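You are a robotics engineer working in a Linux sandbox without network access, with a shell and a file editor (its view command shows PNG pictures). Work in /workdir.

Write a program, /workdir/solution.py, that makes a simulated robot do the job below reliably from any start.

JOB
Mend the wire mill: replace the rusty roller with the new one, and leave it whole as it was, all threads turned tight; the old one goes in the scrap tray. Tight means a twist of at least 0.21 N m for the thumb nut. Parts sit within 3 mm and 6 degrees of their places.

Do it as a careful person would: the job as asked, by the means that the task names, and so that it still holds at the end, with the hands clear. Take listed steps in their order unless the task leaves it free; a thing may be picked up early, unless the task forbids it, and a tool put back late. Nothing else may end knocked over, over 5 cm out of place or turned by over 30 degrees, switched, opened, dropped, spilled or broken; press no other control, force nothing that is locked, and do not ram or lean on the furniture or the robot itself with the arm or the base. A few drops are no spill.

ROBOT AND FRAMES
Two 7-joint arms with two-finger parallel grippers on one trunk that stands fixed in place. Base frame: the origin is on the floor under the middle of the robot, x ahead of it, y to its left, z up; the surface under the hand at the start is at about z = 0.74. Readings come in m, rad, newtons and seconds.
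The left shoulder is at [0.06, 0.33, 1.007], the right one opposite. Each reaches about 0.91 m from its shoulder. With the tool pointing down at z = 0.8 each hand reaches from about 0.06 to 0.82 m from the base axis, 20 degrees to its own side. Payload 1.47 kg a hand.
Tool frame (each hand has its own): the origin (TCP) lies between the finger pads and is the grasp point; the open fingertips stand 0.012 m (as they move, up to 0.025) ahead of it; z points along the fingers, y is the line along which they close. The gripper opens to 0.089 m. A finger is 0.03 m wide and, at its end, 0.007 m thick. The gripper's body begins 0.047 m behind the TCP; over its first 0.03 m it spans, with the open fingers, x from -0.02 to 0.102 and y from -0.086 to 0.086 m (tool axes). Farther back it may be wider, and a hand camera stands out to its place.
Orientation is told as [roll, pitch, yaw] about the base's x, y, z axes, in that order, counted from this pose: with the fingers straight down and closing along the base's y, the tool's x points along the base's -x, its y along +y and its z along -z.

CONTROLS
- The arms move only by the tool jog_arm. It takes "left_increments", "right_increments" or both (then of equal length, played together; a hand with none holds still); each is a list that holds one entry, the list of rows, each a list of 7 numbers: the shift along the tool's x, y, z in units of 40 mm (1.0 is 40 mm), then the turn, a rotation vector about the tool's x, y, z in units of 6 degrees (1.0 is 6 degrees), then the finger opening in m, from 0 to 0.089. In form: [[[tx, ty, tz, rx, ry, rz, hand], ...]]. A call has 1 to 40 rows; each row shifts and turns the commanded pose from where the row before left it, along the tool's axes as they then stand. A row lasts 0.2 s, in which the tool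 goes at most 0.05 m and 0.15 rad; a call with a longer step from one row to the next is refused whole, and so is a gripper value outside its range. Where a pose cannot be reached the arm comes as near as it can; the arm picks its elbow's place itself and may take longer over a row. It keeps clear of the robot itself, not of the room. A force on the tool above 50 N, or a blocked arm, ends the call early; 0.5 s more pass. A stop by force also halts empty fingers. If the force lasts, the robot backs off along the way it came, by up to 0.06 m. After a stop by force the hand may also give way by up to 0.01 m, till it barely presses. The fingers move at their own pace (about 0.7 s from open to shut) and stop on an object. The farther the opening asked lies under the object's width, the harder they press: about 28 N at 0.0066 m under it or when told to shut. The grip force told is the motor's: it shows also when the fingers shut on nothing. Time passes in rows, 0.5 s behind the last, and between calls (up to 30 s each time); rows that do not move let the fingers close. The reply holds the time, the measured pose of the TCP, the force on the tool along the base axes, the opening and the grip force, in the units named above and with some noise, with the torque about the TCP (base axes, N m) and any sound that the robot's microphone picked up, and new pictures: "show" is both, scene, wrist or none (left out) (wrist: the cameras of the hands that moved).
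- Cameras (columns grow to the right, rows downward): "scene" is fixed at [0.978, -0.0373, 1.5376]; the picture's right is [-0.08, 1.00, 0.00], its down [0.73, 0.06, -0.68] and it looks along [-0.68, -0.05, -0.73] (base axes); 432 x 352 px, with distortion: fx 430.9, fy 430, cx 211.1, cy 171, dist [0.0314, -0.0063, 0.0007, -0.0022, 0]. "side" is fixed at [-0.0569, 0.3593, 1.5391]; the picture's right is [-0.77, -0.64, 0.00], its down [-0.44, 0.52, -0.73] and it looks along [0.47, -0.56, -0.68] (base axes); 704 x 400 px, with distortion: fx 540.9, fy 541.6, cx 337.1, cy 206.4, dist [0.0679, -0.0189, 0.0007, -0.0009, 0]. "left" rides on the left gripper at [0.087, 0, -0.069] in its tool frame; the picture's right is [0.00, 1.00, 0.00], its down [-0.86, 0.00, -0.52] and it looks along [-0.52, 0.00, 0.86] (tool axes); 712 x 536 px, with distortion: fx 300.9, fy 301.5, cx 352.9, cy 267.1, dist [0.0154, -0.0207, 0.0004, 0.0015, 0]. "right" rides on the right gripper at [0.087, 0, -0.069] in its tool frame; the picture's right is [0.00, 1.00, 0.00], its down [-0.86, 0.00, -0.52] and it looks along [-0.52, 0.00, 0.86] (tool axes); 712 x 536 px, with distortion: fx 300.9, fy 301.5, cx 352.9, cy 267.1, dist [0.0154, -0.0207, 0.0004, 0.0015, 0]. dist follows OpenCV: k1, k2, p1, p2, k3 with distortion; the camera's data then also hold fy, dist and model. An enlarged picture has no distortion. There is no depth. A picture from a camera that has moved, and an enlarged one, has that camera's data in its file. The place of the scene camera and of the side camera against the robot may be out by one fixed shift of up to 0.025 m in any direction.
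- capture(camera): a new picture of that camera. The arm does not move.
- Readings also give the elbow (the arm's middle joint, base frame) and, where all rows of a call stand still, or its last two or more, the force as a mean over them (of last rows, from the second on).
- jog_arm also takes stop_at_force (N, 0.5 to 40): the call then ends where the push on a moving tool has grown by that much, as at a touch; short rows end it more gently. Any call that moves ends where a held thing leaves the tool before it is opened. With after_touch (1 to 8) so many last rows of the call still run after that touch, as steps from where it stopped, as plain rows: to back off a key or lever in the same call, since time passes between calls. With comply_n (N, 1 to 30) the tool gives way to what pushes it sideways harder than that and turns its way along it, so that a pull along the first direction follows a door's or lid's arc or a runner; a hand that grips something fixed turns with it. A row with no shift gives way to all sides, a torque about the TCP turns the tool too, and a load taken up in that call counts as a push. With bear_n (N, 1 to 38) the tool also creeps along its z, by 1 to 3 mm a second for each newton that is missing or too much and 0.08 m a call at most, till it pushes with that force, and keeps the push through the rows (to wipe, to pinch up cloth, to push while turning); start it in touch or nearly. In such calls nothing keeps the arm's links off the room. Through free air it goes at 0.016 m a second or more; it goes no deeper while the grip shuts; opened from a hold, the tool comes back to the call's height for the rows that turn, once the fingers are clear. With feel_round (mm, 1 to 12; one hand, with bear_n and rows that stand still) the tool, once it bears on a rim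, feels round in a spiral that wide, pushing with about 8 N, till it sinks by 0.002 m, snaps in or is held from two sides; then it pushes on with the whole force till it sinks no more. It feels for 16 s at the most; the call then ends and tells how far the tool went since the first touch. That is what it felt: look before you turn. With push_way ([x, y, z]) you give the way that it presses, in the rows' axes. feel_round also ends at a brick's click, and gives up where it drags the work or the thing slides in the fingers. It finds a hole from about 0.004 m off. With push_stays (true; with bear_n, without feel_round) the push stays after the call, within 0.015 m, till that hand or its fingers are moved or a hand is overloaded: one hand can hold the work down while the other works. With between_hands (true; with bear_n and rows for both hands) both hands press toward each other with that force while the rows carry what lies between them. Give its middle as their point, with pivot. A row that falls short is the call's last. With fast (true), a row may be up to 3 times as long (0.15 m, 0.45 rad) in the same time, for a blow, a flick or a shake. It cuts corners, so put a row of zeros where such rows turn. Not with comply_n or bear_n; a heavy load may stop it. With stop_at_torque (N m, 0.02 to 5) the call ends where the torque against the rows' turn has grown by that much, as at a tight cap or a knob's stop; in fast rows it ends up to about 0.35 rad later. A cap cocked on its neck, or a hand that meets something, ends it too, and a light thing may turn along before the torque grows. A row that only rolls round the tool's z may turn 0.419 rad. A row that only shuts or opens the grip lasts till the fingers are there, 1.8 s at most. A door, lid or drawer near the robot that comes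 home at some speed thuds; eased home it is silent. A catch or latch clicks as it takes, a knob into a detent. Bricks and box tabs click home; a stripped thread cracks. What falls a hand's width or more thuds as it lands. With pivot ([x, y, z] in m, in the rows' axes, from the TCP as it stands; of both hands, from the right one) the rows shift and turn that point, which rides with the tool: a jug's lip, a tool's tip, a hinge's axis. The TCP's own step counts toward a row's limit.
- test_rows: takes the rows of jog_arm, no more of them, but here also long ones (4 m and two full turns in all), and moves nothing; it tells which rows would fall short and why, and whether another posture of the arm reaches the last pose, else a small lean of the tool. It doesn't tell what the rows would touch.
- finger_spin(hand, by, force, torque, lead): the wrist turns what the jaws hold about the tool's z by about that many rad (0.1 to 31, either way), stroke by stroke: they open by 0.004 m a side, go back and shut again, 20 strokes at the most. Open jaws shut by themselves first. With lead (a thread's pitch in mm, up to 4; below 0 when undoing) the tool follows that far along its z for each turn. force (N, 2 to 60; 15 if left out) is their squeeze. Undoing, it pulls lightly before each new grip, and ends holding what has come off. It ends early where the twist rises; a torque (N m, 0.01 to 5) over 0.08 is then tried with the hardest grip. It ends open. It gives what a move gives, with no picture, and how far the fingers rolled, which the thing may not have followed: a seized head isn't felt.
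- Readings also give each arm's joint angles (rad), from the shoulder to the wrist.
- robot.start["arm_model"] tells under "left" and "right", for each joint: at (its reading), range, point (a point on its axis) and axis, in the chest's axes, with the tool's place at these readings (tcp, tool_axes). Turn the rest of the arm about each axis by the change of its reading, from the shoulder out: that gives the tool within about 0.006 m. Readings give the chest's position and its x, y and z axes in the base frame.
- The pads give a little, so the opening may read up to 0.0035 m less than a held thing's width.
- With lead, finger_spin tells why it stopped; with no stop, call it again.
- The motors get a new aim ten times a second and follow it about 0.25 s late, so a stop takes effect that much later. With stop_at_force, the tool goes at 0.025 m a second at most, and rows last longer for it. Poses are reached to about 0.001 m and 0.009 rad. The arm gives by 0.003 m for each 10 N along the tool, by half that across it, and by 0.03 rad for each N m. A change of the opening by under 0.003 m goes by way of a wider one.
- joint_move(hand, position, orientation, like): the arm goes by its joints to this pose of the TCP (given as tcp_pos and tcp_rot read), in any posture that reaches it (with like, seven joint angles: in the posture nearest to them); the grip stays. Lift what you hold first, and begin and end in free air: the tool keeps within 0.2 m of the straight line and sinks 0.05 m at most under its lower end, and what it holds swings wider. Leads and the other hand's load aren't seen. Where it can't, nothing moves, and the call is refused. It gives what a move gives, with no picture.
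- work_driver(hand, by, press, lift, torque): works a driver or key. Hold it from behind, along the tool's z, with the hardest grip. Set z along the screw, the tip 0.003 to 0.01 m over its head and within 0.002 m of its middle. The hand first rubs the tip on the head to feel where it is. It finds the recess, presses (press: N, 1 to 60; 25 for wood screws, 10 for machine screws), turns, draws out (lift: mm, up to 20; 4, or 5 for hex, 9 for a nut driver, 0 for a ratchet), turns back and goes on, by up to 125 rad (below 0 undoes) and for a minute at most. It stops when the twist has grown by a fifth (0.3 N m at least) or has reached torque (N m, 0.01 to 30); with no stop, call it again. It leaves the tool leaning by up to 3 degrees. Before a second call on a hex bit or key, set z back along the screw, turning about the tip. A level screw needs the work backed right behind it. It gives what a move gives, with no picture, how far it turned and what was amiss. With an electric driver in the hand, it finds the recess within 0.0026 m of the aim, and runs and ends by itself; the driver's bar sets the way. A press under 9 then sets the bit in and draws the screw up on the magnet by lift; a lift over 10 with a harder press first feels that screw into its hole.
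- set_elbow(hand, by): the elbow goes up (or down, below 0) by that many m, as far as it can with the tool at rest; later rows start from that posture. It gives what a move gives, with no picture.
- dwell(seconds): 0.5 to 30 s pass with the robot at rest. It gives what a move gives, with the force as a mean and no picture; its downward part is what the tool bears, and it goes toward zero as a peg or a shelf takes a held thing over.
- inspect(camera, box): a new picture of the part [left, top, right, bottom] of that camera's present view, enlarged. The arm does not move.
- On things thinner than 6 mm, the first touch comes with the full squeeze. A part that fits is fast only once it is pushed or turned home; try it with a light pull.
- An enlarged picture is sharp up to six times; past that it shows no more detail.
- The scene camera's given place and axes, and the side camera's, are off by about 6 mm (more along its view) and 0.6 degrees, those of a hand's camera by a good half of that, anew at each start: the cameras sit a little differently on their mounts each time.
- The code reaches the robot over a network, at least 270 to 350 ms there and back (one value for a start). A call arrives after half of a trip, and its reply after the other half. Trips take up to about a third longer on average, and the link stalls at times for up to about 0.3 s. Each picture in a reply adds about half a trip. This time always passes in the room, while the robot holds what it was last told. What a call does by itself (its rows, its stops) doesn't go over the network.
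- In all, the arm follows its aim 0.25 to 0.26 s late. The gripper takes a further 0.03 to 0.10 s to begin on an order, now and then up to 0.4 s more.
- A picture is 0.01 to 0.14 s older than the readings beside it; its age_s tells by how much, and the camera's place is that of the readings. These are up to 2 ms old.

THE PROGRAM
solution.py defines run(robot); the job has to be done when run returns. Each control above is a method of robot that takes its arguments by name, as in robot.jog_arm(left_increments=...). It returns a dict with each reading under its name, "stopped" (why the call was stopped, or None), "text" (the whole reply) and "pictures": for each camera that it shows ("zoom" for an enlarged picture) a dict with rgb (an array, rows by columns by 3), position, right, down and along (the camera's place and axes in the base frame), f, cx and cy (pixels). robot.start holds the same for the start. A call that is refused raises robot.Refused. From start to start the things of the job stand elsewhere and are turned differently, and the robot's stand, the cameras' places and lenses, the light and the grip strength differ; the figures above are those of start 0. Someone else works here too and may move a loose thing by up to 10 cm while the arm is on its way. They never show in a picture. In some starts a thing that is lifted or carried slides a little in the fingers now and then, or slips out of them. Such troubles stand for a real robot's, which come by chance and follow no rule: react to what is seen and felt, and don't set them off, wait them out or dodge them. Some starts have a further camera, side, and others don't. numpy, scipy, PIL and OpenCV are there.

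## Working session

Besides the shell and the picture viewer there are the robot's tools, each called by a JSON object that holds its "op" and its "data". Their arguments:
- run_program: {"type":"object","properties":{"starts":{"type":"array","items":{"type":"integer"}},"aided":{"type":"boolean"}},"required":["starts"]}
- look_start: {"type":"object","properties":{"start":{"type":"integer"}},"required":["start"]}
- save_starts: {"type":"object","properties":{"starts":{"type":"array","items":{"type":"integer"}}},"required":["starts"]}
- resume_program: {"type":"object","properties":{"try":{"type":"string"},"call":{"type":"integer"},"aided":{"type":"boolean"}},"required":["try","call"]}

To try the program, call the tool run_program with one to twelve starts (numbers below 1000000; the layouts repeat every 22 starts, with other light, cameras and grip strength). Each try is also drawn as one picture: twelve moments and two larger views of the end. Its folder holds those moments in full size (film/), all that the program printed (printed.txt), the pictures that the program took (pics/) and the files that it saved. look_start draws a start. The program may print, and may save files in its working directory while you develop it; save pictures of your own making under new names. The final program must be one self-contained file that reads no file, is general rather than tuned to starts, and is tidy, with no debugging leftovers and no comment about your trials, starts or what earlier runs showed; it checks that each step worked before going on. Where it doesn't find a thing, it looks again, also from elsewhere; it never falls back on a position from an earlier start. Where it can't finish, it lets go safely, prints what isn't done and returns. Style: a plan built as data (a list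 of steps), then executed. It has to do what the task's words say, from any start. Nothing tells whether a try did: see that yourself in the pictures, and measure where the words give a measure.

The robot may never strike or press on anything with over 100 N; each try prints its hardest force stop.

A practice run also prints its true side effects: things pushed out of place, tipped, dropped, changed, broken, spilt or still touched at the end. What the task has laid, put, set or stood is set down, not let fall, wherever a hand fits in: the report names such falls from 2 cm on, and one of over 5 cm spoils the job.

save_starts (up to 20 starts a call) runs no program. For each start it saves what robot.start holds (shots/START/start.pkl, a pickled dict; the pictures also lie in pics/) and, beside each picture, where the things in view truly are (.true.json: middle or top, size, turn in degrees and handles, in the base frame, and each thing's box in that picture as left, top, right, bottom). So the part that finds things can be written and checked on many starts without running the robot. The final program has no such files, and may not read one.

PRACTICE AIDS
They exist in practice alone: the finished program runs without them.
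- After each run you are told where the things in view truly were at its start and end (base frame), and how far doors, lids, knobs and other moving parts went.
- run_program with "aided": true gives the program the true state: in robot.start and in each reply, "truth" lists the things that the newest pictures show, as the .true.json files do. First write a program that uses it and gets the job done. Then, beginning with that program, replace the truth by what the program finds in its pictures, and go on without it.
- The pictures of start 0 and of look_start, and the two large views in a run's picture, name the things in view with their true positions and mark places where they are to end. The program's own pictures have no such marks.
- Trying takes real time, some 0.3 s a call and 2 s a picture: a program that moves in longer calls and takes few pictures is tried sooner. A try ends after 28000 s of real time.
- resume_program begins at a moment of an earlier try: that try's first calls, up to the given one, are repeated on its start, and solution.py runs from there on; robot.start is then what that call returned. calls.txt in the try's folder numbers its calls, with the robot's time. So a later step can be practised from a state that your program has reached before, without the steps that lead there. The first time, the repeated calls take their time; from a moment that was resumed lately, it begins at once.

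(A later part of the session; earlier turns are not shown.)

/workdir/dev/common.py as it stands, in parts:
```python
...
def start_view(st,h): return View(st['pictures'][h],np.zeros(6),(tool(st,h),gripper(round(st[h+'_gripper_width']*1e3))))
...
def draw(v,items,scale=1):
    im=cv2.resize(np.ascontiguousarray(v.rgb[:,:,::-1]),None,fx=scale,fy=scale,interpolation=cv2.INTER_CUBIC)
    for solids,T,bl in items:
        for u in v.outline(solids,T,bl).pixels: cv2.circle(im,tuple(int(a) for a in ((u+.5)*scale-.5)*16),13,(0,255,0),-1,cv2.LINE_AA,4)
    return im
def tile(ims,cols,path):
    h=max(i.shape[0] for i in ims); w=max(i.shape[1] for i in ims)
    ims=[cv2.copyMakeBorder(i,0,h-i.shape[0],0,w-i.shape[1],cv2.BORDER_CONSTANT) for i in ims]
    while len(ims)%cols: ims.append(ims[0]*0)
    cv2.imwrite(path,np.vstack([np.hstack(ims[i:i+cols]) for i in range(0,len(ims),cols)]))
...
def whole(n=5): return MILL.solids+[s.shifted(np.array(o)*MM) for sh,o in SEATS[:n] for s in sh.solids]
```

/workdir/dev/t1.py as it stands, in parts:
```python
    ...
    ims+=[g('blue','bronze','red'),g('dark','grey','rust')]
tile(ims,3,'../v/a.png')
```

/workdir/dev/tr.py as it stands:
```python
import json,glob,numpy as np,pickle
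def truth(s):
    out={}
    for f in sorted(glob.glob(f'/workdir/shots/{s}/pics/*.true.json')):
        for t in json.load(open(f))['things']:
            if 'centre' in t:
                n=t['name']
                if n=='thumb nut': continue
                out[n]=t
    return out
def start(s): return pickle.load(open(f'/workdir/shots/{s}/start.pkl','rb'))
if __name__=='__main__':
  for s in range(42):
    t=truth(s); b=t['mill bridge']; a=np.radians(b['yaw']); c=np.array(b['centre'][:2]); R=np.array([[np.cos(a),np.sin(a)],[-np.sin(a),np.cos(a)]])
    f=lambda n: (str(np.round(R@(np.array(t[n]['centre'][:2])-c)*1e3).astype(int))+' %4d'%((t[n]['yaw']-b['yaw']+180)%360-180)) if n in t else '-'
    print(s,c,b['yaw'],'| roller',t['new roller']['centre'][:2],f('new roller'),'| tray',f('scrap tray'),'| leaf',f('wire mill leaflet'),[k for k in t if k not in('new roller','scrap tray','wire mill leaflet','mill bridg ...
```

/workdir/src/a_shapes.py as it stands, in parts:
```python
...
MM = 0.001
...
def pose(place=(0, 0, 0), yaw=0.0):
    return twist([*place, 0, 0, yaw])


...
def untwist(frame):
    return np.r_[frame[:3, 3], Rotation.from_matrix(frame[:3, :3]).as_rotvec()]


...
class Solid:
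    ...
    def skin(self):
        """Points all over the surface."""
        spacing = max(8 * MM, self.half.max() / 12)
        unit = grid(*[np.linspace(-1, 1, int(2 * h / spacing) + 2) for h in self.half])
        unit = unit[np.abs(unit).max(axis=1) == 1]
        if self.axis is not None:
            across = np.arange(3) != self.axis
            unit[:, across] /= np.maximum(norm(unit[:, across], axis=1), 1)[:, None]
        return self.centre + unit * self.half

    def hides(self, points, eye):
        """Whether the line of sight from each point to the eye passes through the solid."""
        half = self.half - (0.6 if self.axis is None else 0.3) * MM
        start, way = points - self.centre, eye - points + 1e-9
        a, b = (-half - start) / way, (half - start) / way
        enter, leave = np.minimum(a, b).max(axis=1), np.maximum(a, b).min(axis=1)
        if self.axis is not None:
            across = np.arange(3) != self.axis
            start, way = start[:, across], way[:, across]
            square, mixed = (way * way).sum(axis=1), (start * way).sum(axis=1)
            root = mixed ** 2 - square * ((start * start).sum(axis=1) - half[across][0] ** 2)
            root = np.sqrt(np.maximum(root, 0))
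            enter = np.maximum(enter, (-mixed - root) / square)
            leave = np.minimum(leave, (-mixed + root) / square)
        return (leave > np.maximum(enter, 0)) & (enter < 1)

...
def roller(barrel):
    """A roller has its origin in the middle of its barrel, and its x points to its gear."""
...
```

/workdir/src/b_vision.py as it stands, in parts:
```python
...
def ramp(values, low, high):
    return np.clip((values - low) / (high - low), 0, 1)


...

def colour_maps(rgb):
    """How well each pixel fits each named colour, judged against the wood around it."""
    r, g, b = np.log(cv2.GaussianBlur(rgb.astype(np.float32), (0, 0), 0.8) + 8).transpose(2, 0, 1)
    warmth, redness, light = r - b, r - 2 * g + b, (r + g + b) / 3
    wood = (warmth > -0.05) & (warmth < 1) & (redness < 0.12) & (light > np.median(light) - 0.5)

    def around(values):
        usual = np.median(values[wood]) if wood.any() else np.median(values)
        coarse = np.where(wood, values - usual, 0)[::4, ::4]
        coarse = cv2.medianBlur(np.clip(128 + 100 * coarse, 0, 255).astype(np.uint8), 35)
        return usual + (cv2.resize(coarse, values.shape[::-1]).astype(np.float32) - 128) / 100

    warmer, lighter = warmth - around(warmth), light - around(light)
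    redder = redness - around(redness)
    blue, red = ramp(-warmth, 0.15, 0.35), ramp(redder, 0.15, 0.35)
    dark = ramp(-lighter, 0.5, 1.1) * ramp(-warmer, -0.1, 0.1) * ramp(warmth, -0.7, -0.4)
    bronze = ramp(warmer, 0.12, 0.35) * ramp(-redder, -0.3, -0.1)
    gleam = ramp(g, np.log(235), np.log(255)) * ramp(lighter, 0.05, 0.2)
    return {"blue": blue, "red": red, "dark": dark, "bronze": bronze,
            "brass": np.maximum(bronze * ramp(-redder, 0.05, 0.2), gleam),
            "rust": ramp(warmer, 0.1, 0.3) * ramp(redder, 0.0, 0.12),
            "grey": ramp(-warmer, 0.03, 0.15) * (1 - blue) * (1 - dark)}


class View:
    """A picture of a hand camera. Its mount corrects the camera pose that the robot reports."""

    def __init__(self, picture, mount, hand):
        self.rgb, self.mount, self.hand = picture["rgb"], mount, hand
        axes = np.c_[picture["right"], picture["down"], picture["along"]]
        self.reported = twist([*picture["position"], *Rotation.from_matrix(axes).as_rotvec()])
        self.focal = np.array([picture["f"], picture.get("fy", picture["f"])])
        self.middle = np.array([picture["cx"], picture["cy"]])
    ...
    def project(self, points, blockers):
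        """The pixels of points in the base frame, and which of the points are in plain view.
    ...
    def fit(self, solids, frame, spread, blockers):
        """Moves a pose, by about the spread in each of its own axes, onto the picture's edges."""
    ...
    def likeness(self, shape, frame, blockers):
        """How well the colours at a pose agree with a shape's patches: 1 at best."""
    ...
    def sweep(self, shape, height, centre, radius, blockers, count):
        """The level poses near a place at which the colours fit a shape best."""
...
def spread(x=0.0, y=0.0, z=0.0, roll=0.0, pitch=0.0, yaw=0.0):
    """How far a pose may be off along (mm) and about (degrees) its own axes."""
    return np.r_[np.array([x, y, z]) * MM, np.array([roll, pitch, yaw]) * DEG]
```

View /workdir/v/a.png

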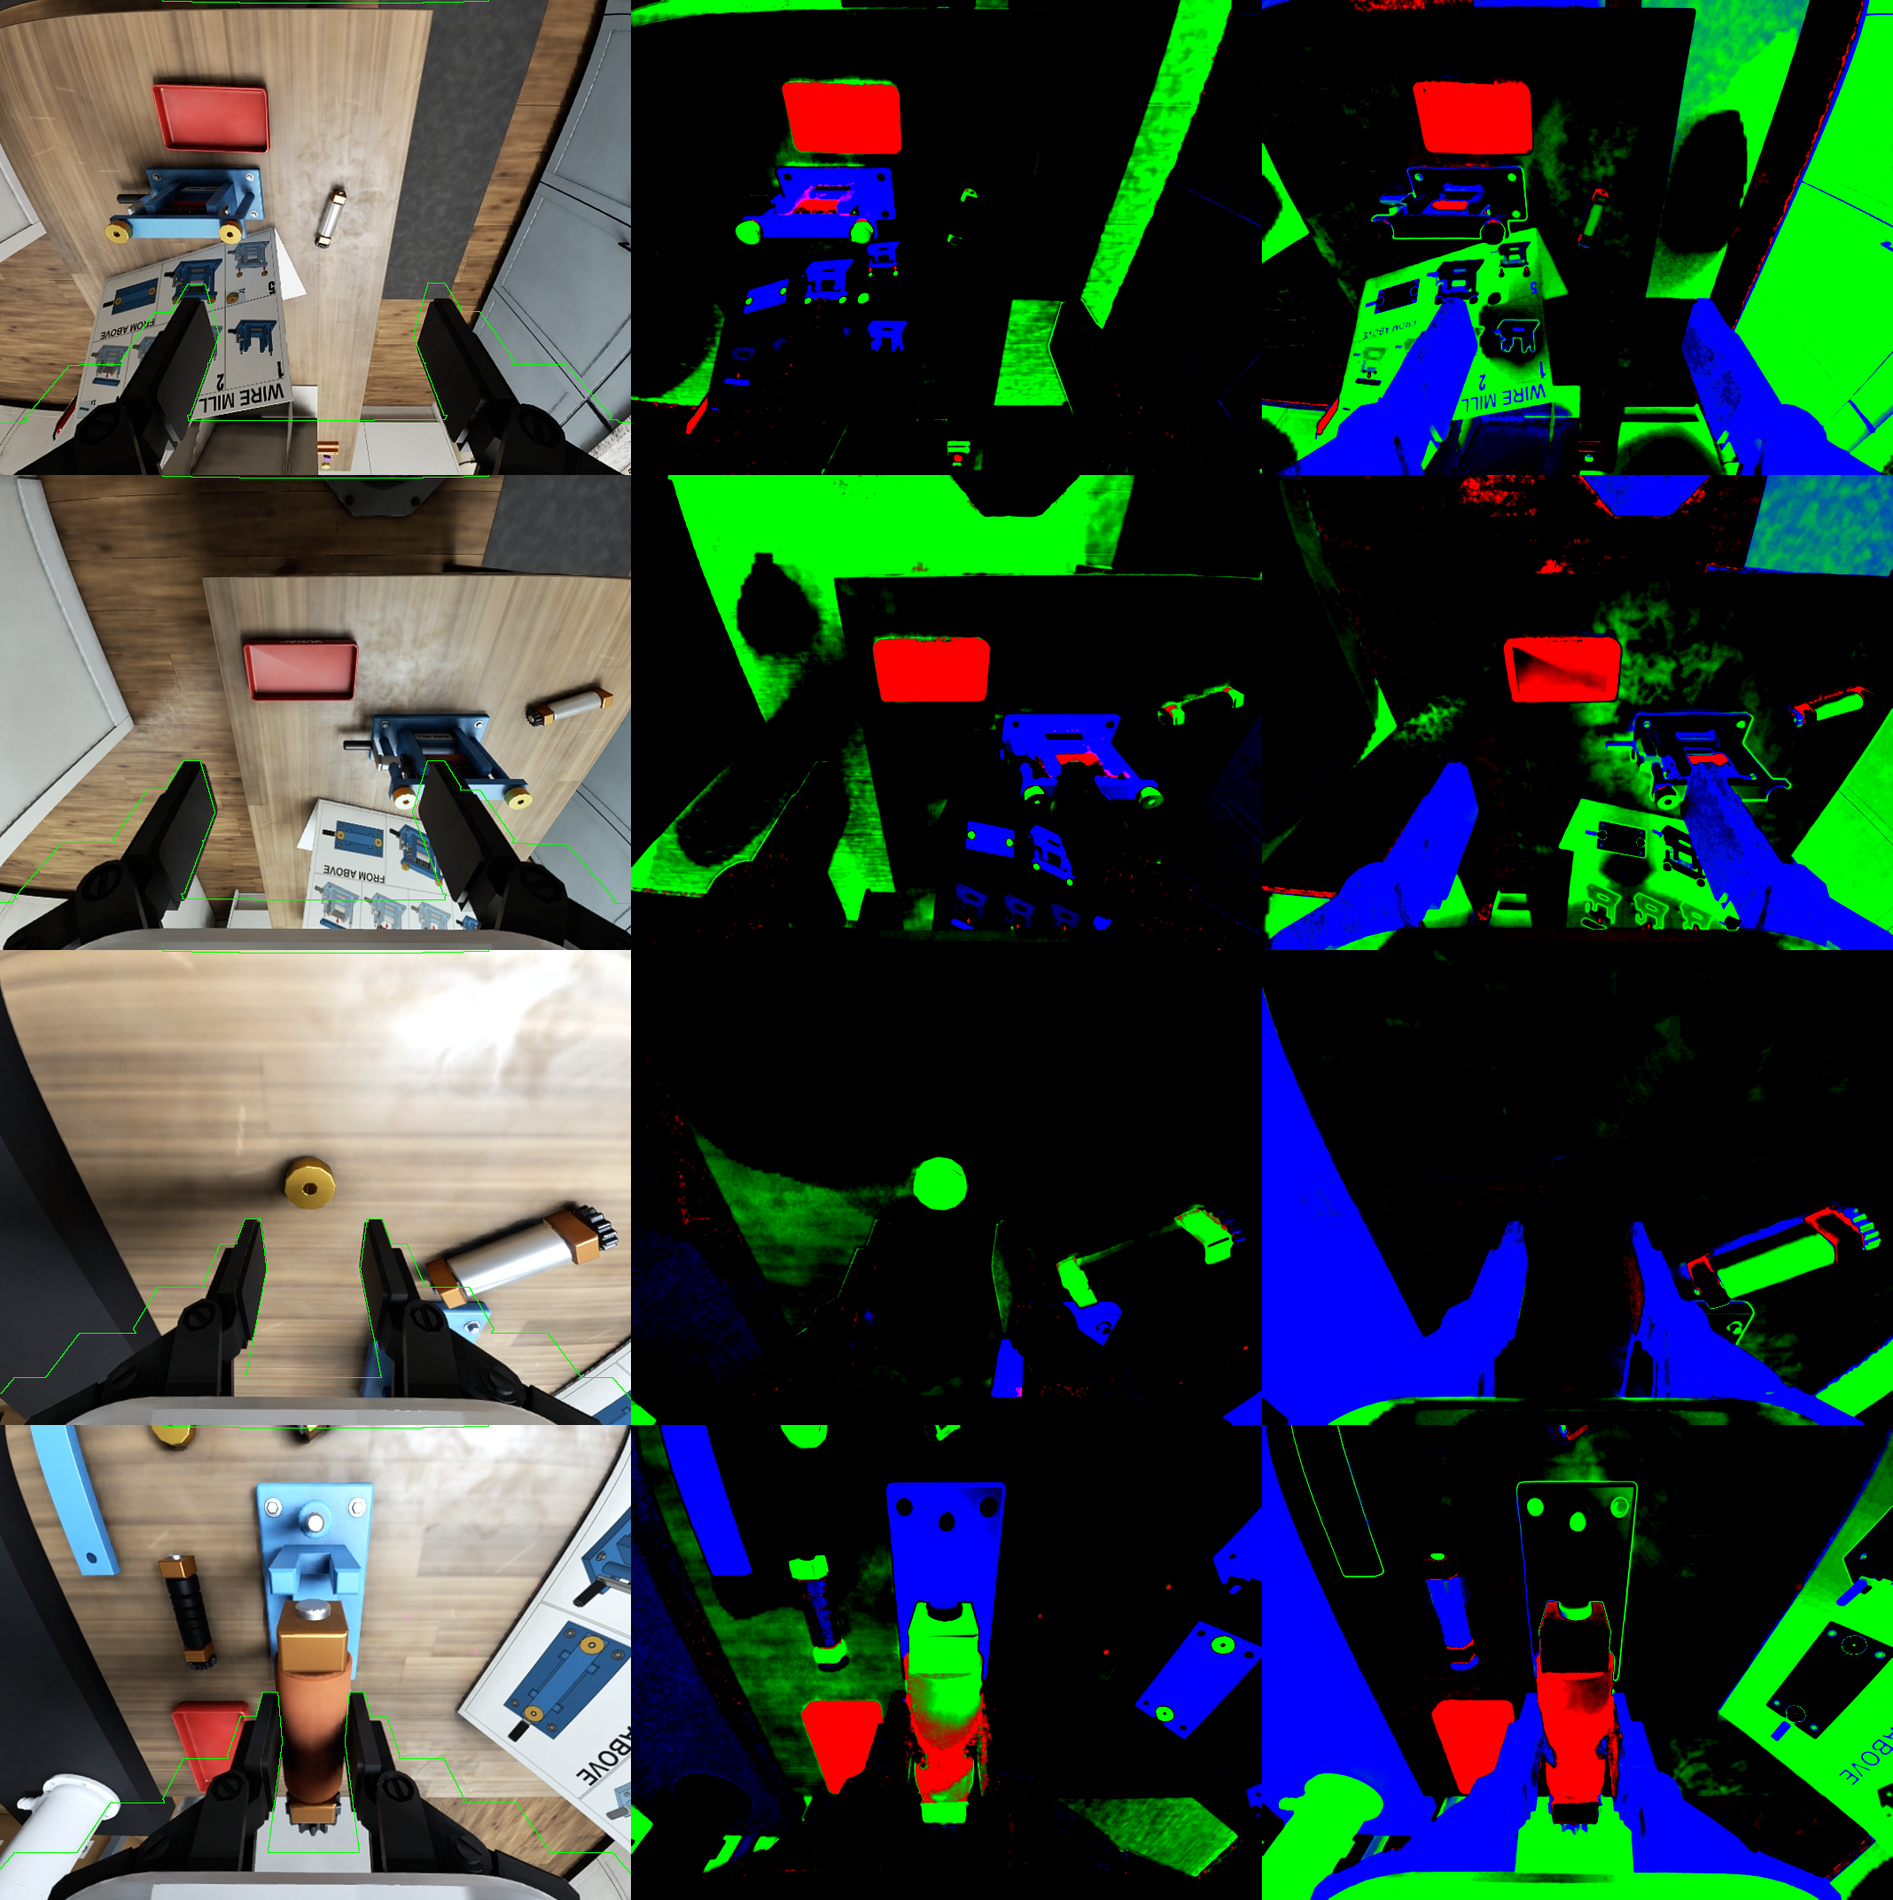

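```bash
cd /workdir/src; python3 - <<'E'
s=open('b_vision.py').read()
old=s[s.index("def colour_maps"):s.index("class View:")]
new='''def colour_maps(rgb):
    """How well each pixel fits each named colour, judged against the wood around it."""
    r, g, b = np.log(cv2.GaussianBlur(rgb.astype(np.float32), (0, 0), 0.8) + 8).transpose(2, 0, 1)
    warmth, redness, light = r - b, r - 2 * g + b, (r + g + b) / 3
    wood = (warmth > -0.05) & (warmth < 1) & (redness < 0.12) & (light > np.median(light) - 0.5)

    def over_wood(values):
        usual = np.median(values[wood]) if wood.any() else np.median(values)
        coarse = np.where(wood, values - usual, 0)[::4, ::4]
        coarse = cv2.medianBlur(np.clip(128 + 100 * coarse, 0, 255).astype(np.uint8), 35)
        local = (cv2.resize(coarse, values.shape[::-1]).astype(np.float32) - 128) / 100
        return values - usual - local

    warmer, redder, lighter = over_wood(warmth), over_wood(redness), over_wood(light)
    blue, red = ramp(-warmth, 0.15, 0.35), ramp(redder, 0.15, 0.35)
    dark = ramp(-lighter, 0.5, 1.1) * ramp(-warmer, -0.1, 0.1) * ramp(warmth, -0.7, -0.4)
    bronze = ramp(warmer, 0.08, 0.3) * ramp(-redder, -0.3, -0.1)
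    gleam = ramp(g, np.log(235), np.log(255)) * ramp(lighter, 0.05, 0.2)
    grey = np.maximum(ramp(-warmer, 0.03, 0.15), ramp(-warmth, -0.2, -0.1))
    return {"blue": blue, "red": red, "dark": dark, "bronze": bronze,
            "brass": np.maximum(bronze * ramp(-redder, 0.05, 0.2), gleam),
            "rust": ramp(warmer, 0.1, 0.3) * ramp(redder, 0.0, 0.12),
            "grey": grey * (1 - blue) * (1 - dark)}


'''
s=s.replace(old,new); open('b_vision.py','w').write(s)
E
cd ../dev; cat > t2.py <<'E'
from common import *
what=sys.argv[1]
for s in eval(sys.argv[2]):
    st=start(s); t=truth(s); b=t['mill bridge']; M=pose([*b['centre'][:2],.74],b['yaw']*DEG); line=f'{s:2d} '
    for h in('left','right'):
        v=start_view(st,h); t0=time.time(); bl=[(M,whole())]
        if what=='mill': sh,sol,G,bl=MILL,whole(),M,[]
        elif what=='roller': sh=roller('grey'); sol=sh.solids; r=t['new roller']; G=pose(r['centre'],r['yaw']*DEG)@pose([-.005,0,0])
        elif what=='tray':
            sh=TRAY; sol=sh.solids; r=t.get('scrap tray'); G=pose([*r['centre'][:2],.74],r['yaw']*DEG) if r else M@pose([.225,-.135,0])
        c=v.sweep(sh,.74+sh.rest,np.array([.55,0]) if what=='mill' else M[:2,3],.55 if what=='mill' else .4,bl,6); res=[]
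        for k,T in enumerate(c):
            f=v.fit(sol,T,spread(8,8,2,0,0,6),bl)
            if f.pose is None: continue
            l=v.likeness(sh,f.pose,bl); e=untwist(inv(G)@f.pose); a=e[5]/DEG
            if what=='tray': a=(a+90)%180-90
            res.append((f.score*max(l,0),f.score,l,k,norm(e[:2])*1e3,a))
        res.sort(reverse=True); good=[r for r in res if r[4]<15 and abs(r[5])<8]; bad=[r for r in res if r not in good]
        f=lambda r:'%.2f(e%.2f c%.2f) #%d d%3.0f a%4.0f'%r[0] if r else ' '*33
        line+=f' | {"OK " if good and good[0]==res[0] else "BAD"} {f(good)} / {f(bad)}'
    print(line,'%.1f'%(time.time()-t0),flush=True)
E
(python3 t2.py mill "range(0,21)" > ../v/o1.txt & python3 t2.py mill "range(21,42)" > ../v/o2.txt; wait); cat ../v/o1.txt ../v/o2.txt
```

```text
 0  | OK  0.52(e0.63 c0.83) #0 d  5 a  -0 / 0.29(e0.60 c0.48) #1 d  5 a 180 | OK  0.26(e0.59 c0.44) #0 d  1 a  -0 / 0.05(e0.20 c0.26) #1 d 30 a  -6 4.9
 1  | OK  0.40(e0.61 c0.65) #0 d  4 a   0 / 0.28(e0.56 c0.50) #1 d  4 a-180 | OK  0.42(e0.69 c0.61) #0 d  3 a  -0 / 0.09(e0.25 c0.37) #5 d 35 a   6 4.9
 2  | OK  0.44(e0.59 c0.73) #0 d  2 a   0 / 0.27(e0.56 c0.48) #2 d  2 a-180 | BAD                                   / 0.07(e0.23 c0.31) #4 d 30 a  -0 4.2
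 3  | OK  0.38(e0.52 c0.72) #0 d  5 a   0 / 0.24(e0.47 c0.51) #2 d  4 a-180 | OK  0.17(e0.54 c0.32) #0 d  3 a   0 / 0.04(e0.13 c0.35) #3 d 92 a 101 5.4
 4  | OK  0.44(e0.62 c0.71) #0 d  4 a  -0 / 0.20(e0.58 c0.34) #2 d  4 a 180 | BAD                                   / 0.06(e0.20 c0.29) #4 d 94 a-179 4.9
 5  | OK  0.53(e0.63 c0.83) #0 d  4 a  -1 / 0.30(e0.57 c0.52) #1 d  4 a 180 | OK  0.42(e0.66 c0.65) #0 d  2 a   0 / 0.10(e0.25 c0.38) #3 d149 a-107 4.5
 6  | OK  0.48(e0.59 c0.81) #0 d  5 a  -1 / 0.28(e0.51 c0.55) #1 d  6 a 179 | BAD                                   / 0.18(e0.42 c0.43) #0 d 18 a  -1 5.8
 7  | OK  0.49(e0.64 c0.77) #0 d  1 a   0 / 0.29(e0.58 c0.49) #1 d  1 a-180 | OK  0.39(e0.66 c0.60) #1 d  6 a  -0 / 0.08(e0.26 c0.32) #3 d106 a-136 6.2
 8  | OK  0.48(e0.64 c0.74) #0 d  8 a  -0 / 0.23(e0.61 c0.37) #4 d  8 a 180 | OK  0.14(e0.56 c0.26) #3 d  6 a  -0 / 0.06(e0.13 c0.45) #2 d133 a 122 5.9
 9  | OK  0.46(e0.65 c0.71) #0 d  1 a   0 / 0.22(e0.63 c0.35) #1 d  1 a 180 | OK  0.31(e0.59 c0.52) #0 d  6 a   1 / 0.20(e0.52 c0.38) #4 d  5 a-179 4.8
10  | OK  0.49(e0.61 c0.79) #0 d  3 a  -0 / 0.26(e0.59 c0.44) #1 d  3 a 180 | OK  0.19(e0.60 c0.32) #5 d  3 a  -0 / 0.07(e0.23 c0.31) #0 d 41 a  18 5.9
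11  | OK  0.44(e0.63 c0.70) #0 d  3 a  -0 / 0.29(e0.58 c0.50) #1 d  4 a 180 | OK  0.28(e0.61 c0.47) #0 d  1 a   0 / 0.03(e0.13 c0.24) #3 d207 a  85 4.7
12  | OK  0.38(e0.51 c0.75) #0 d  4 a  -0 / 0.24(e0.47 c0.51) #1 d  4 a 180 | OK  0.29(e0.59 c0.49) #0 d  3 a  -0 / 0.18(e0.54 c0.33) #2 d  3 a 180 6.0
13  | OK  0.39(e0.66 c0.59) #0 d 10 a  -1 / 0.09(e0.25 c0.34) #3 d 26 a  -8 | OK  0.24(e0.61 c0.40) #5 d  5 a   0 / 0.08(e0.18 c0.44) #4 d113 a 121 5.8
14  | OK  0.34(e0.59 c0.58) #0 d  2 a  -0 / 0.28(e0.55 c0.50) #2 d  2 a 180 | OK  0.27(e0.62 c0.44) #0 d  4 a  -1 / 0.05(e0.19 c0.26) #4 d313 a -60 5.2
15  | OK  0.36(e0.52 c0.70) #0 d  5 a  -0 / 0.26(e0.48 c0.54) #1 d  4 a 180 | OK  0.35(e0.61 c0.57) #0 d  2 a  -0 / 0.07(e0.20 c0.35) #2 d105 a -49 4.8
16  | OK  0.47(e0.59 c0.80) #0 d  6 a   0 / 0.27(e0.53 c0.51) #1 d  6 a 180 | BAD                                   / 0.06(e0.16 c0.35) #0 d100 a 113 4.5
17  | BAD                                   / 0.06(e0.15 c0.38) #0 d143 a -11 | OK  0.47(e0.61 c0.77) #0 d  1 a  -1 / 0.25(e0.57 c0.44) #1 d  2 a 179 7.0
18  | OK  0.40(e0.51 c0.78) #0 d  5 a  -0 / 0.29(e0.46 c0.64) #1 d  5 a 180 | OK  0.39(e0.61 c0.63) #0 d  2 a  -0 / 0.08(e0.23 c0.33) #5 d 35 a   5 4.4
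19  | OK  0.40(e0.58 c0.69) #0 d  3 a  -0 / 0.28(e0.55 c0.51) #1 d  3 a 180 | OK  0.31(e0.62 c0.49) #0 d  8 a  -0 / 0.06(e0.15 c0.38) #5 d 86 a   2 5.6
20  | OK  0.49(e0.67 c0.73) #0 d  5 a  -0 / 0.29(e0.61 c0.48) #1 d  5 a 180 | OK  0.40(e0.69 c0.58) #0 d  5 a   0 / 0.19(e0.65 c0.29) #1 d  5 a-179 5.2
21  | OK  0.44(e0.62 c0.70) #0 d  2 a  -0 / 0.31(e0.58 c0.53) #1 d  2 a-180 | OK  0.40(e0.64 c0.63) #0 d  1 a   1 / 0.07(e0.26 c0.27) #4 d127 a  87 4.5
22  | OK  0.41(e0.65 c0.63) #0 d  1 a   0 / 0.07(e0.16 c0.43) #1 d 61 a  20 | OK  0.25(e0.53 c0.48) #0 d  4 a  -0 / 0.08(e0.18 c0.47) #2 d 33 a  -0 5.3
23  | OK  0.46(e0.65 c0.71) #0 d  1 a  -0 / 0.36(e0.58 c0.62) #1 d  1 a 180 | OK  0.31(e0.58 c0.53) #0 d  7 a  -1 / 0.04(e0.19 c0.23) #4 d129 a -83 5.6
24  | OK  0.39(e0.59 c0.67) #0 d  3 a   0 / 0.27(e0.56 c0.48) #1 d  3 a-180 | OK  0.20(e0.58 c0.35) #0 d  5 a   0 / 0.05(e0.14 c0.38) #1 d100 a  99 4.9
25  | OK  0.48(e0.61 c0.78) #0 d  3 a  -0 / 0.26(e0.57 c0.45) #1 d  3 a 180 | OK  0.08(e0.24 c0.33) #4 d  9 a  -5 / 0.04(e0.13 c0.33) #2 d 84 a   8 5.0
26  | OK  0.36(e0.63 c0.58) #0 d  2 a   1 / 0.07(e0.15 c0.47) #1 d 66 a  22 | BAD                                   / 0.05(e0.13 c0.37) #3 d183 a-133 5.3
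27  | OK  0.43(e0.59 c0.72) #0 d  6 a   1 / 0.31(e0.54 c0.57) #1 d  6 a-179 | OK  0.36(e0.63 c0.57) #0 d  1 a  -0 / 0.06(e0.14 c0.40) #5 d132 a-155 6.6
28  | OK  0.41(e0.50 c0.82) #0 d  7 a  -0 / 0.25(e0.45 c0.55) #1 d  7 a 180 | BAD                                   / 0.09(e0.21 c0.44) #1 d116 a-177 6.4
29  | OK  0.40(e0.63 c0.63) #0 d  3 a  -0 / 0.30(e0.58 c0.51) #3 d  3 a 180 | OK  0.22(e0.56 c0.38) #0 d  9 a   0 / 0.05(e0.15 c0.36) #1 d 97 a  60 5.4
30  | OK  0.44(e0.62 c0.70) #0 d  3 a   0 / 0.16(e0.33 c0.47) #2 d  8 a 173 | OK  0.17(e0.53 c0.33) #0 d  2 a   0 / 0.13(e0.48 c0.27) #1 d  2 a 180 4.6
31  | OK  0.50(e0.68 c0.73) #0 d  4 a  -0 / 0.24(e0.65 c0.37) #2 d  4 a 180 | OK  0.20(e0.53 c0.38) #0 d  5 a  -0 / 0.06(e0.18 c0.33) #1 d 87 a-178 6.7
32  | OK  0.53(e0.66 c0.81) #0 d  4 a  -0 / 0.29(e0.63 c0.46) #1 d  4 a 180 | BAD 0.05(e0.20 c0.25) #3 d  5 a  -7 / 0.06(e0.17 c0.38) #1 d 79 a   9 6.6
33  | BAD                                   / 0.07(e0.18 c0.38) #2 d101 a   7 | OK  0.31(e0.56 c0.56) #0 d 12 a   1 / 0.06(e0.21 c0.28) #2 d175 a-161 6.4
34  | OK  0.33(e0.61 c0.54) #0 d  1 a   0 / 0.13(e0.35 c0.37) #4 d  4 a 175 | BAD                                   / 0.05(e0.17 c0.31) #3 d 81 a-170 5.9
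35  | OK  0.46(e0.64 c0.71) #0 d  2 a   0 / 0.24(e0.59 c0.40) #3 d  3 a-180 | OK  0.25(e0.50 c0.49) #1 d  4 a   0 / 0.18(e0.45 c0.39) #4 d  4 a 179 5.0
36  | OK  0.39(e0.62 c0.63) #0 d  2 a  -0 / 0.30(e0.57 c0.52) #2 d  2 a 180 | OK  0.33(e0.60 c0.55) #0 d  3 a   0 / 0.06(e0.23 c0.28) #4 d101 a -10 5.1
37  | OK  0.44(e0.64 c0.68) #0 d  1 a  -0 / 0.28(e0.59 c0.47) #2 d  2 a 180 | OK  0.28(e0.54 c0.52) #0 d  5 a   0 / 0.07(e0.21 c0.36) #3 d 94 a -33 6.2
38  | OK  0.41(e0.54 c0.75) #0 d  5 a  -0 / 0.20(e0.49 c0.40) #2 d  5 a 179 | BAD                                   / 0.09(e0.22 c0.41) #4 d 89 a -68 5.7
39  | OK  0.35(e0.60 c0.59) #2 d  5 a   0 / 0.26(e0.53 c0.49) #1 d  6 a-180 | OK  0.45(e0.64 c0.71) #0 d  2 a  -0 / 0.26(e0.60 c0.44) #1 d  3 a 180 5.0
40  | OK  0.46(e0.65 c0.71) #0 d  5 a   0 / 0.27(e0.60 c0.44) #2 d  5 a-180 | OK  0.29(e0.52 c0.57) #0 d  2 a   0 / 0.09(e0.20 c0.43) #1 d326 a  -5 5.0
41  | OK  0.48(e0.60 c0.79) #0 d  1 a  -0 / 0.26(e0.57 c0.45) #1 d  1 a 180 | OK  0.33(e0.56 c0.59) #0 d  5 a  -0 / 0.07(e0.19 c0.37) #3 d 90 a   8 4.0
```

```bash
cd /workdir/src; python3 - <<'E'
s=open('a_shapes.py').read()
old=s[s.index('        half = self.half - (0.6'):s.index('        if self.axis is not None:\n            across = np.arange(3) != self.axis\n            start, way')]
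new='''        half = (self.half - (0.6 if self.axis is None else 0.3) * MM)[:, None]
        start, way = (points - self.centre).T.copy(), (eye - points + 1e-9).T.copy()
        a, b = (-half - start) / way, (half - start) / way
        enter, leave = np.minimum(a, b).max(axis=0), np.maximum(a, b).min(axis=0)
'''
s=s.replace(old,new)
old=s[s.index('            start, way = start[:, across]'):s.index('            root = np.sqrt(np.maximum(root, 0))')]
new='''            start, way = start[across], way[across]
            square, mixed = (way * way).sum(axis=0), (start * way).sum(axis=0)
            root = mixed ** 2 - square * ((start * start).sum(axis=0) - half[across][0] ** 2)
'''
s=s.replace(old,new); open('a_shapes.py','w').write(s)
E
cd ../dev; export OMP_NUM_THREADS=1 OPENBLAS_NUM_THREADS=1; (python3 t2.py roller "range(0,21)" > ../v/o1.txt & python3 t2.py roller "range(21,42)" > ../v/o2.txt; wait); cat ../v/o1.txt ../v/o2.txt; python3 -m cProfile -s tottime t2.py mill "[0]" | head -22
```

```text
 0  | BAD                                   / 0.18(e0.27 c0.69) #0 d326 a  38 | OK  0.40(e0.55 c0.74) #1 d  2 a   1 / 0.31(e0.42 c0.74) #0 d  2 a-179 3.6
 1  | BAD                                   / 0.33(e0.46 c0.73) #0 d  7 a   8 | BAD                                   / 0.25(e0.42 c0.61) #0 d  8 a -11 3.8
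 2  | BAD 0.26(e0.39 c0.66) #0 d  6 a   7 / 0.27(e0.43 c0.63) #1 d  5 a-173 | OK  0.44(e0.69 c0.64) #1 d  6 a  -0 / 0.35(e0.56 c0.63) #0 d  7 a 180 3.1
 3  | BAD                                   / 0.20(e0.32 c0.63) #3 d215 a -51 | BAD                                   / 0.20(e0.31 c0.64) #2 d124 a 152 2.4
 4  | OK  0.46(e0.66 c0.70) #0 d  4 a   0 / 0.22(e0.30 c0.72) #4 d436 a  65 | OK  0.49(e0.62 c0.78) #0 d  8 a   1 / 0.29(e0.47 c0.61) #1 d  8 a-179 2.8
 5  | OK  0.38(e0.54 c0.71) #0 d  4 a   3 / 0.15(e0.26 c0.57) #1 d622 a 133 | OK  0.39(e0.72 c0.55) #0 d  1 a  -0 / 0.27(e0.61 c0.44) #1 d  1 a 180 3.6
 6  | OK  0.63(e0.66 c0.96) #0 d  2 a  -1 / 0.32(e0.60 c0.53) #2 d  2 a 179 | OK  0.29(e0.58 c0.50) #3 d  1 a  -1 / 0.14(e0.28 c0.51) #2 d462 a-148 3.1
 7  | OK  0.31(e0.56 c0.56) #0 d  1 a   1 / 0.14(e0.29 c0.50) #3 d350 a -60 | BAD                                   / 0.22(e0.36 c0.62) #4 d308 a  60 5.8
 8  | BAD                                   / 0.18(e0.27 c0.68) #2 d275 a  52 | BAD                                   / 0.18(e0.32 c0.55) #3 d292 a  74 4.8
 9  | BAD                                   / 0.17(e0.30 c0.57) #2 d326 a 149 | BAD                                   / 0.15(e0.28 c0.55) #0 d384 a  98 4.2
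10  | OK  0.22(e0.50 c0.44) #3 d  3 a   3 / 0.20(e0.40 c0.50) #0 d313 a-131 | BAD                                   / 0.22(e0.29 c0.73) #0 d383 a-166 3.8
11  | BAD                                   / 0.17(e0.30 c0.56) #2 d413 a  17 | BAD                                   / 0.13(e0.36 c0.37) #3 d 31 a   1 2.9
12  | OK  0.44(e0.62 c0.70) #2 d  3 a   0 / 0.22(e0.28 c0.76) #0 d365 a -17 | OK  0.44(e0.57 c0.76) #0 d  3 a   0 / 0.28(e0.36 c0.78) #1 d  0 a 179 2.9
13  | BAD                                   / 0.20(e0.32 c0.61) #1 d508 a 107 | OK  0.59(e0.69 c0.87) #0 d  6 a  -0 / 0.17(e0.34 c0.51) #2 d 13 a 166 3.4
14  | BAD                                   / 0.16(e0.29 c0.55) #5 d395 a -71 | BAD                                   / 0.18(e0.33 c0.56) #4 d486 a  60 2.9
15  | OK  0.41(e0.56 c0.73) #2 d  7 a  -0 / 0.32(e0.45 c0.72) #3 d  6 a-178 | BAD                                   / 0.20(e0.28 c0.71) #1 d474 a-169 5.7
16  | BAD                                   / 0.19(e0.28 c0.70) #0 d410 a-132 | OK  0.44(e0.56 c0.79) #3 d  3 a  -0 / 0.26(e0.45 c0.58) #2 d  4 a 178 4.4
17  | OK  0.42(e0.53 c0.80) #0 d  4 a   1 / 0.31(e0.43 c0.71) #1 d  7 a 176 | BAD 0.21(e0.56 c0.37) #1 d  4 a   1 / 0.21(e0.36 c0.59) #4 d459 a 108 4.5
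18  | BAD                                   / 0.35(e0.45 c0.78) #0 d  3 a 179 | BAD                                   / 0.21(e0.36 c0.57) #0 d505 a -82 3.8
19  | BAD                                   / 0.18(e0.26 c0.66) #5 d432 a 175 | OK  0.57(e0.63 c0.90) #3 d  9 a  -0 / 0.14(e0.20 c0.70) #1 d458 a -17 2.6
20  | OK  0.54(e0.63 c0.86) #0 d  5 a  -0 / 0.30(e0.52 c0.58) #1 d  5 a 179 | BAD                                   / 0.21(e0.29 c0.70) #4 d333 a -34 2.8
21  | OK  0.54(e0.59 c0.91) #0 d  1 a   0 / 0.32(e0.52 c0.61) #2 d  2 a 180 | OK  0.22(e0.57 c0.38) #2 d  3 a   0 / 0.13(e0.53 c0.25) #5 d  3 a-180 4.4
22  | BAD                                   / 0.18(e0.30 c0.60) #2 d403 a  97 | OK  0.37(e0.49 c0.76) #0 d  2 a  -0 / 0.31(e0.42 c0.74) #1 d  2 a 179 3.7
23  | OK  0.36(e0.47 c0.76) #0 d  5 a   7 / 0.26(e0.40 c0.64) #1 d  5 a-173 | OK  0.18(e0.58 c0.32) #0 d  8 a  -0 / 0.16(e0.28 c0.59) #2 d334 a -13 3.3
24  | BAD                                   / 0.24(e0.48 c0.51) #0 d  6 a   9 | BAD                                   / 0.22(e0.29 c0.76) #0 d378 a   5 2.5
25  | OK  0.69(e0.72 c0.96) #0 d  1 a  -0 / 0.36(e0.63 c0.57) #2 d  1 a-180 | BAD                                   / 0.26(e0.35 c0.75) #2 d 21 a  -4 3.0
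26  | OK  0.42(e0.65 c0.66) #2 d  3 a   1 / 0.19(e0.39 c0.50) #0 d434 a  13 | OK  0.40(e0.63 c0.63) #2 d  3 a   0 / 0.19(e0.30 c0.64) #3 d463 a -91 3.4
27  | OK  0.28(e0.44 c0.63) #0 d  6 a   4 / 0.27(e0.46 c0.60) #4 d  6 a-176 | OK  0.32(e0.67 c0.48) #0 d  1 a   0 / 0.24(e0.58 c0.42) #1 d  1 a 180 2.6
28  | OK  0.54(e0.62 c0.87) #0 d  6 a  -1 / 0.33(e0.55 c0.61) #1 d  6 a 180 | OK  0.25(e0.60 c0.41) #2 d  8 a   0 / 0.20(e0.37 c0.54) #5 d363 a 121 5.8
29  | OK  0.34(e0.62 c0.56) #3 d  4 a   1 / 0.14(e0.29 c0.48) #4 d350 a -57 | BAD                                   / 0.18(e0.32 c0.55) #1 d344 a -65 4.9
30  | BAD                                   / 0.21(e0.29 c0.73) #2 d257 a-130 | BAD                                   / 0.17(e0.31 c0.55) #2 d287 a  75 4.4
31  | BAD                                   / 0.19(e0.27 c0.68) #1 d353 a  -1 | BAD                                   / 0.22(e0.34 c0.65) #0 d391 a  95 3.3
32  | OK  0.28(e0.68 c0.41) #0 d  6 a  -1 / 0.19(e0.33 c0.59) #5 d297 a -70 | BAD                                   / 0.20(e0.26 c0.75) #1 d393 a  10 3.0
33  | OK  0.39(e0.47 c0.82) #0 d  4 a   0 / 0.27(e0.40 c0.67) #1 d  5 a-176 | BAD                                   / 0.11(e0.23 c0.48) #1 d266 a  85 3.5
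34  | BAD                                   / 0.23(e0.34 c0.66) #4 d320 a -29 | OK  0.38(e0.62 c0.61) #1 d  5 a  -0 / 0.31(e0.52 c0.60) #3 d  5 a 180 3.1
35  | BAD                                   / 0.17(e0.32 c0.53) #2 d462 a 124 | OK  0.44(e0.56 c0.79) #0 d  3 a  -1 / 0.19(e0.30 c0.61) #1 d  5 a 165 2.9
36  | OK  0.41(e0.59 c0.70) #0 d  2 a  -0 / 0.17(e0.34 c0.51) #2 d453 a  38 | BAD                                   / 0.18(e0.28 c0.63) #0 d382 a 173 5.9
37  | OK  0.48(e0.59 c0.81) #0 d  2 a  -0 / 0.33(e0.47 c0.70) #1 d  2 a-179 | OK  0.39(e0.60 c0.64) #3 d  7 a   1 / 0.22(e0.30 c0.73) #1 d484 a-165 4.4
38  | OK  0.19(e0.46 c0.41) #1 d  4 a  -1 / 0.18(e0.29 c0.62) #0 d410 a-117 | OK  0.42(e0.53 c0.80) #0 d  7 a  -1 / 0.30(e0.46 c0.66) #1 d  8 a 179 4.3
39  | OK  0.40(e0.63 c0.63) #0 d  3 a   1 / 0.25(e0.49 c0.52) #1 d  5 a-176 | OK  0.21(e0.55 c0.38) #0 d  4 a   0 / 0.19(e0.33 c0.56) #1 d 12 a-168 3.9
40  | OK  0.37(e0.48 c0.77) #0 d  4 a  -1 / 0.34(e0.45 c0.75) #1 d  4 a 179 | BAD                                   / 0.16(e0.26 c0.62) #4 d450 a  16 2.9
41  | OK  0.42(e0.57 c0.74) #0 d  3 a  -1 / 0.19(e0.29 c0.67) #2 d427 a -85 | BAD                                   / 0.14(e0.27 c0.53) #0 d371 a -15 2.7
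 0  | OK  0.52(e0.63 c0.83) #0 d  5 a  -0 / 0.29(e0.60 c0.48) #1 d  5 a 180 | OK  0.26(e0.59 c0.44) #0 d  1 a  -0 / 0.05(e0.20 c0.26) #1 d 30 a  -6 3.8
         1728925 function calls (1714228 primitive calls) in 8.553 seconds

   Ordered by: internal time

   ncalls  tottime  percall  cumtime  percall filename:lineno(function)
    18254    1.222    0.000    3.522    0.000 src:124(edges)
     3988    1.105    0.000    1.430    0.000 src:108(hides)
     9936    0.497    0.000    1.540    0.000 numeric.py:1556(cross)
    59618    0.369    0.000    0.546    0.000 numeric.py:1420(normalize_axis_tuple)
    13154    0.344    0.000    0.344    0.000 {method 'reduce' of 'numpy.ufunc' objects}
        2    0.337    0.168    1.340    0.670 src:452(sweep)
    29808    0.262    0.000    0.932    0.000 numeric.py:1482(moveaxis)
       36    0.241    0.007    0.245    0.007 _shape_base_impl.py:61(take_along_axis)
     6555    0.202    0.000    0.300    0.000 function_base.py:26(linspace)
       36    0.168    0.005    0.881    0.024 src:415(vote)
      370    0.167    0.000    0.204    0.001 src:349(pixels)
       72    0.140    0.002    4.942    0.069 src:376(outline)
     8211    0.131    0.000    0.131    0.000 {method 'copy' of 'numpy.ndarray' objects}
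       72    0.117    0.002    0.286    0.004 src:395(contrast)
     1326    0.115    0.000    0.116    0.000 src:43(apply)
    64/61    0.113    0.002    0.122    0.002 {built-in method _imp.create_dynamic}
```

```bash
cd /workdir/dev; cat > t3.py <<'E'
from common import *
ims=[]
for s,h in eval(sys.argv[1]):
    h={'l':'left','r':'right'}[h]
    st=start(s); t=truth(s); b=t['mill bridge']; M=pose([*b['centre'][:2],.74],b['yaw']*DEG); v=start_view(st,h); bl=[(M,whole())]
    sh=roller('grey'); r=t['new roller']; G=pose(r['centre'],r['yaw']*DEG)@pose([-.005,0,0])
    f=v.fit(sh.solids,G,spread(8,8,2,0,0,6),bl); u=v.project(G[:3,3][None],[])[0][0]
    c=v.colours; m=(np.dstack([c['dark'],c['grey'],c['bronze']])*255).astype(np.uint8)
    a=cv2.getRectSubPix(draw(v,[(sh.solids,f.pose if f.pose is not None else G,bl)],2),(240,240),tuple(u*2))
    b_=cv2.resize(cv2.getRectSubPix(v.rgb[:,:,::-1].copy(),(120,120),tuple(u)),(240,240),interpolation=cv2.INTER_CUBIC); m=cv2.resize(cv2.getRectSubPix(m,(120,120),tuple(u)),(240,240))
    cv2.putText(b_,f'{s}{h[0]} e{f.score:.2f} c{v.likeness(sh,f.pose,bl) if f.pose is not None else 0:.2f}',(3,14),0,.5,(255,0,0),1)
    ims.append(np.hstack([b_,a,m]))
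tile(ims,3,'../v/a.png')
E
python3 t3.py "[(0,'l'),(1,'l'),(1,'r'),(2,'l'),(3,'l'),(3,'r'),(7,'r'),(8,'l'),(9,'l'),(9,'r'),(11,'l'),(13,'l'),(14,'l'),(14,'r'),(16,'l'),(18,'l'),(19,'l'),(24,'l'),(31,'l'),(34,'l'),(20,'r')]"
```

```text
(no output)
```

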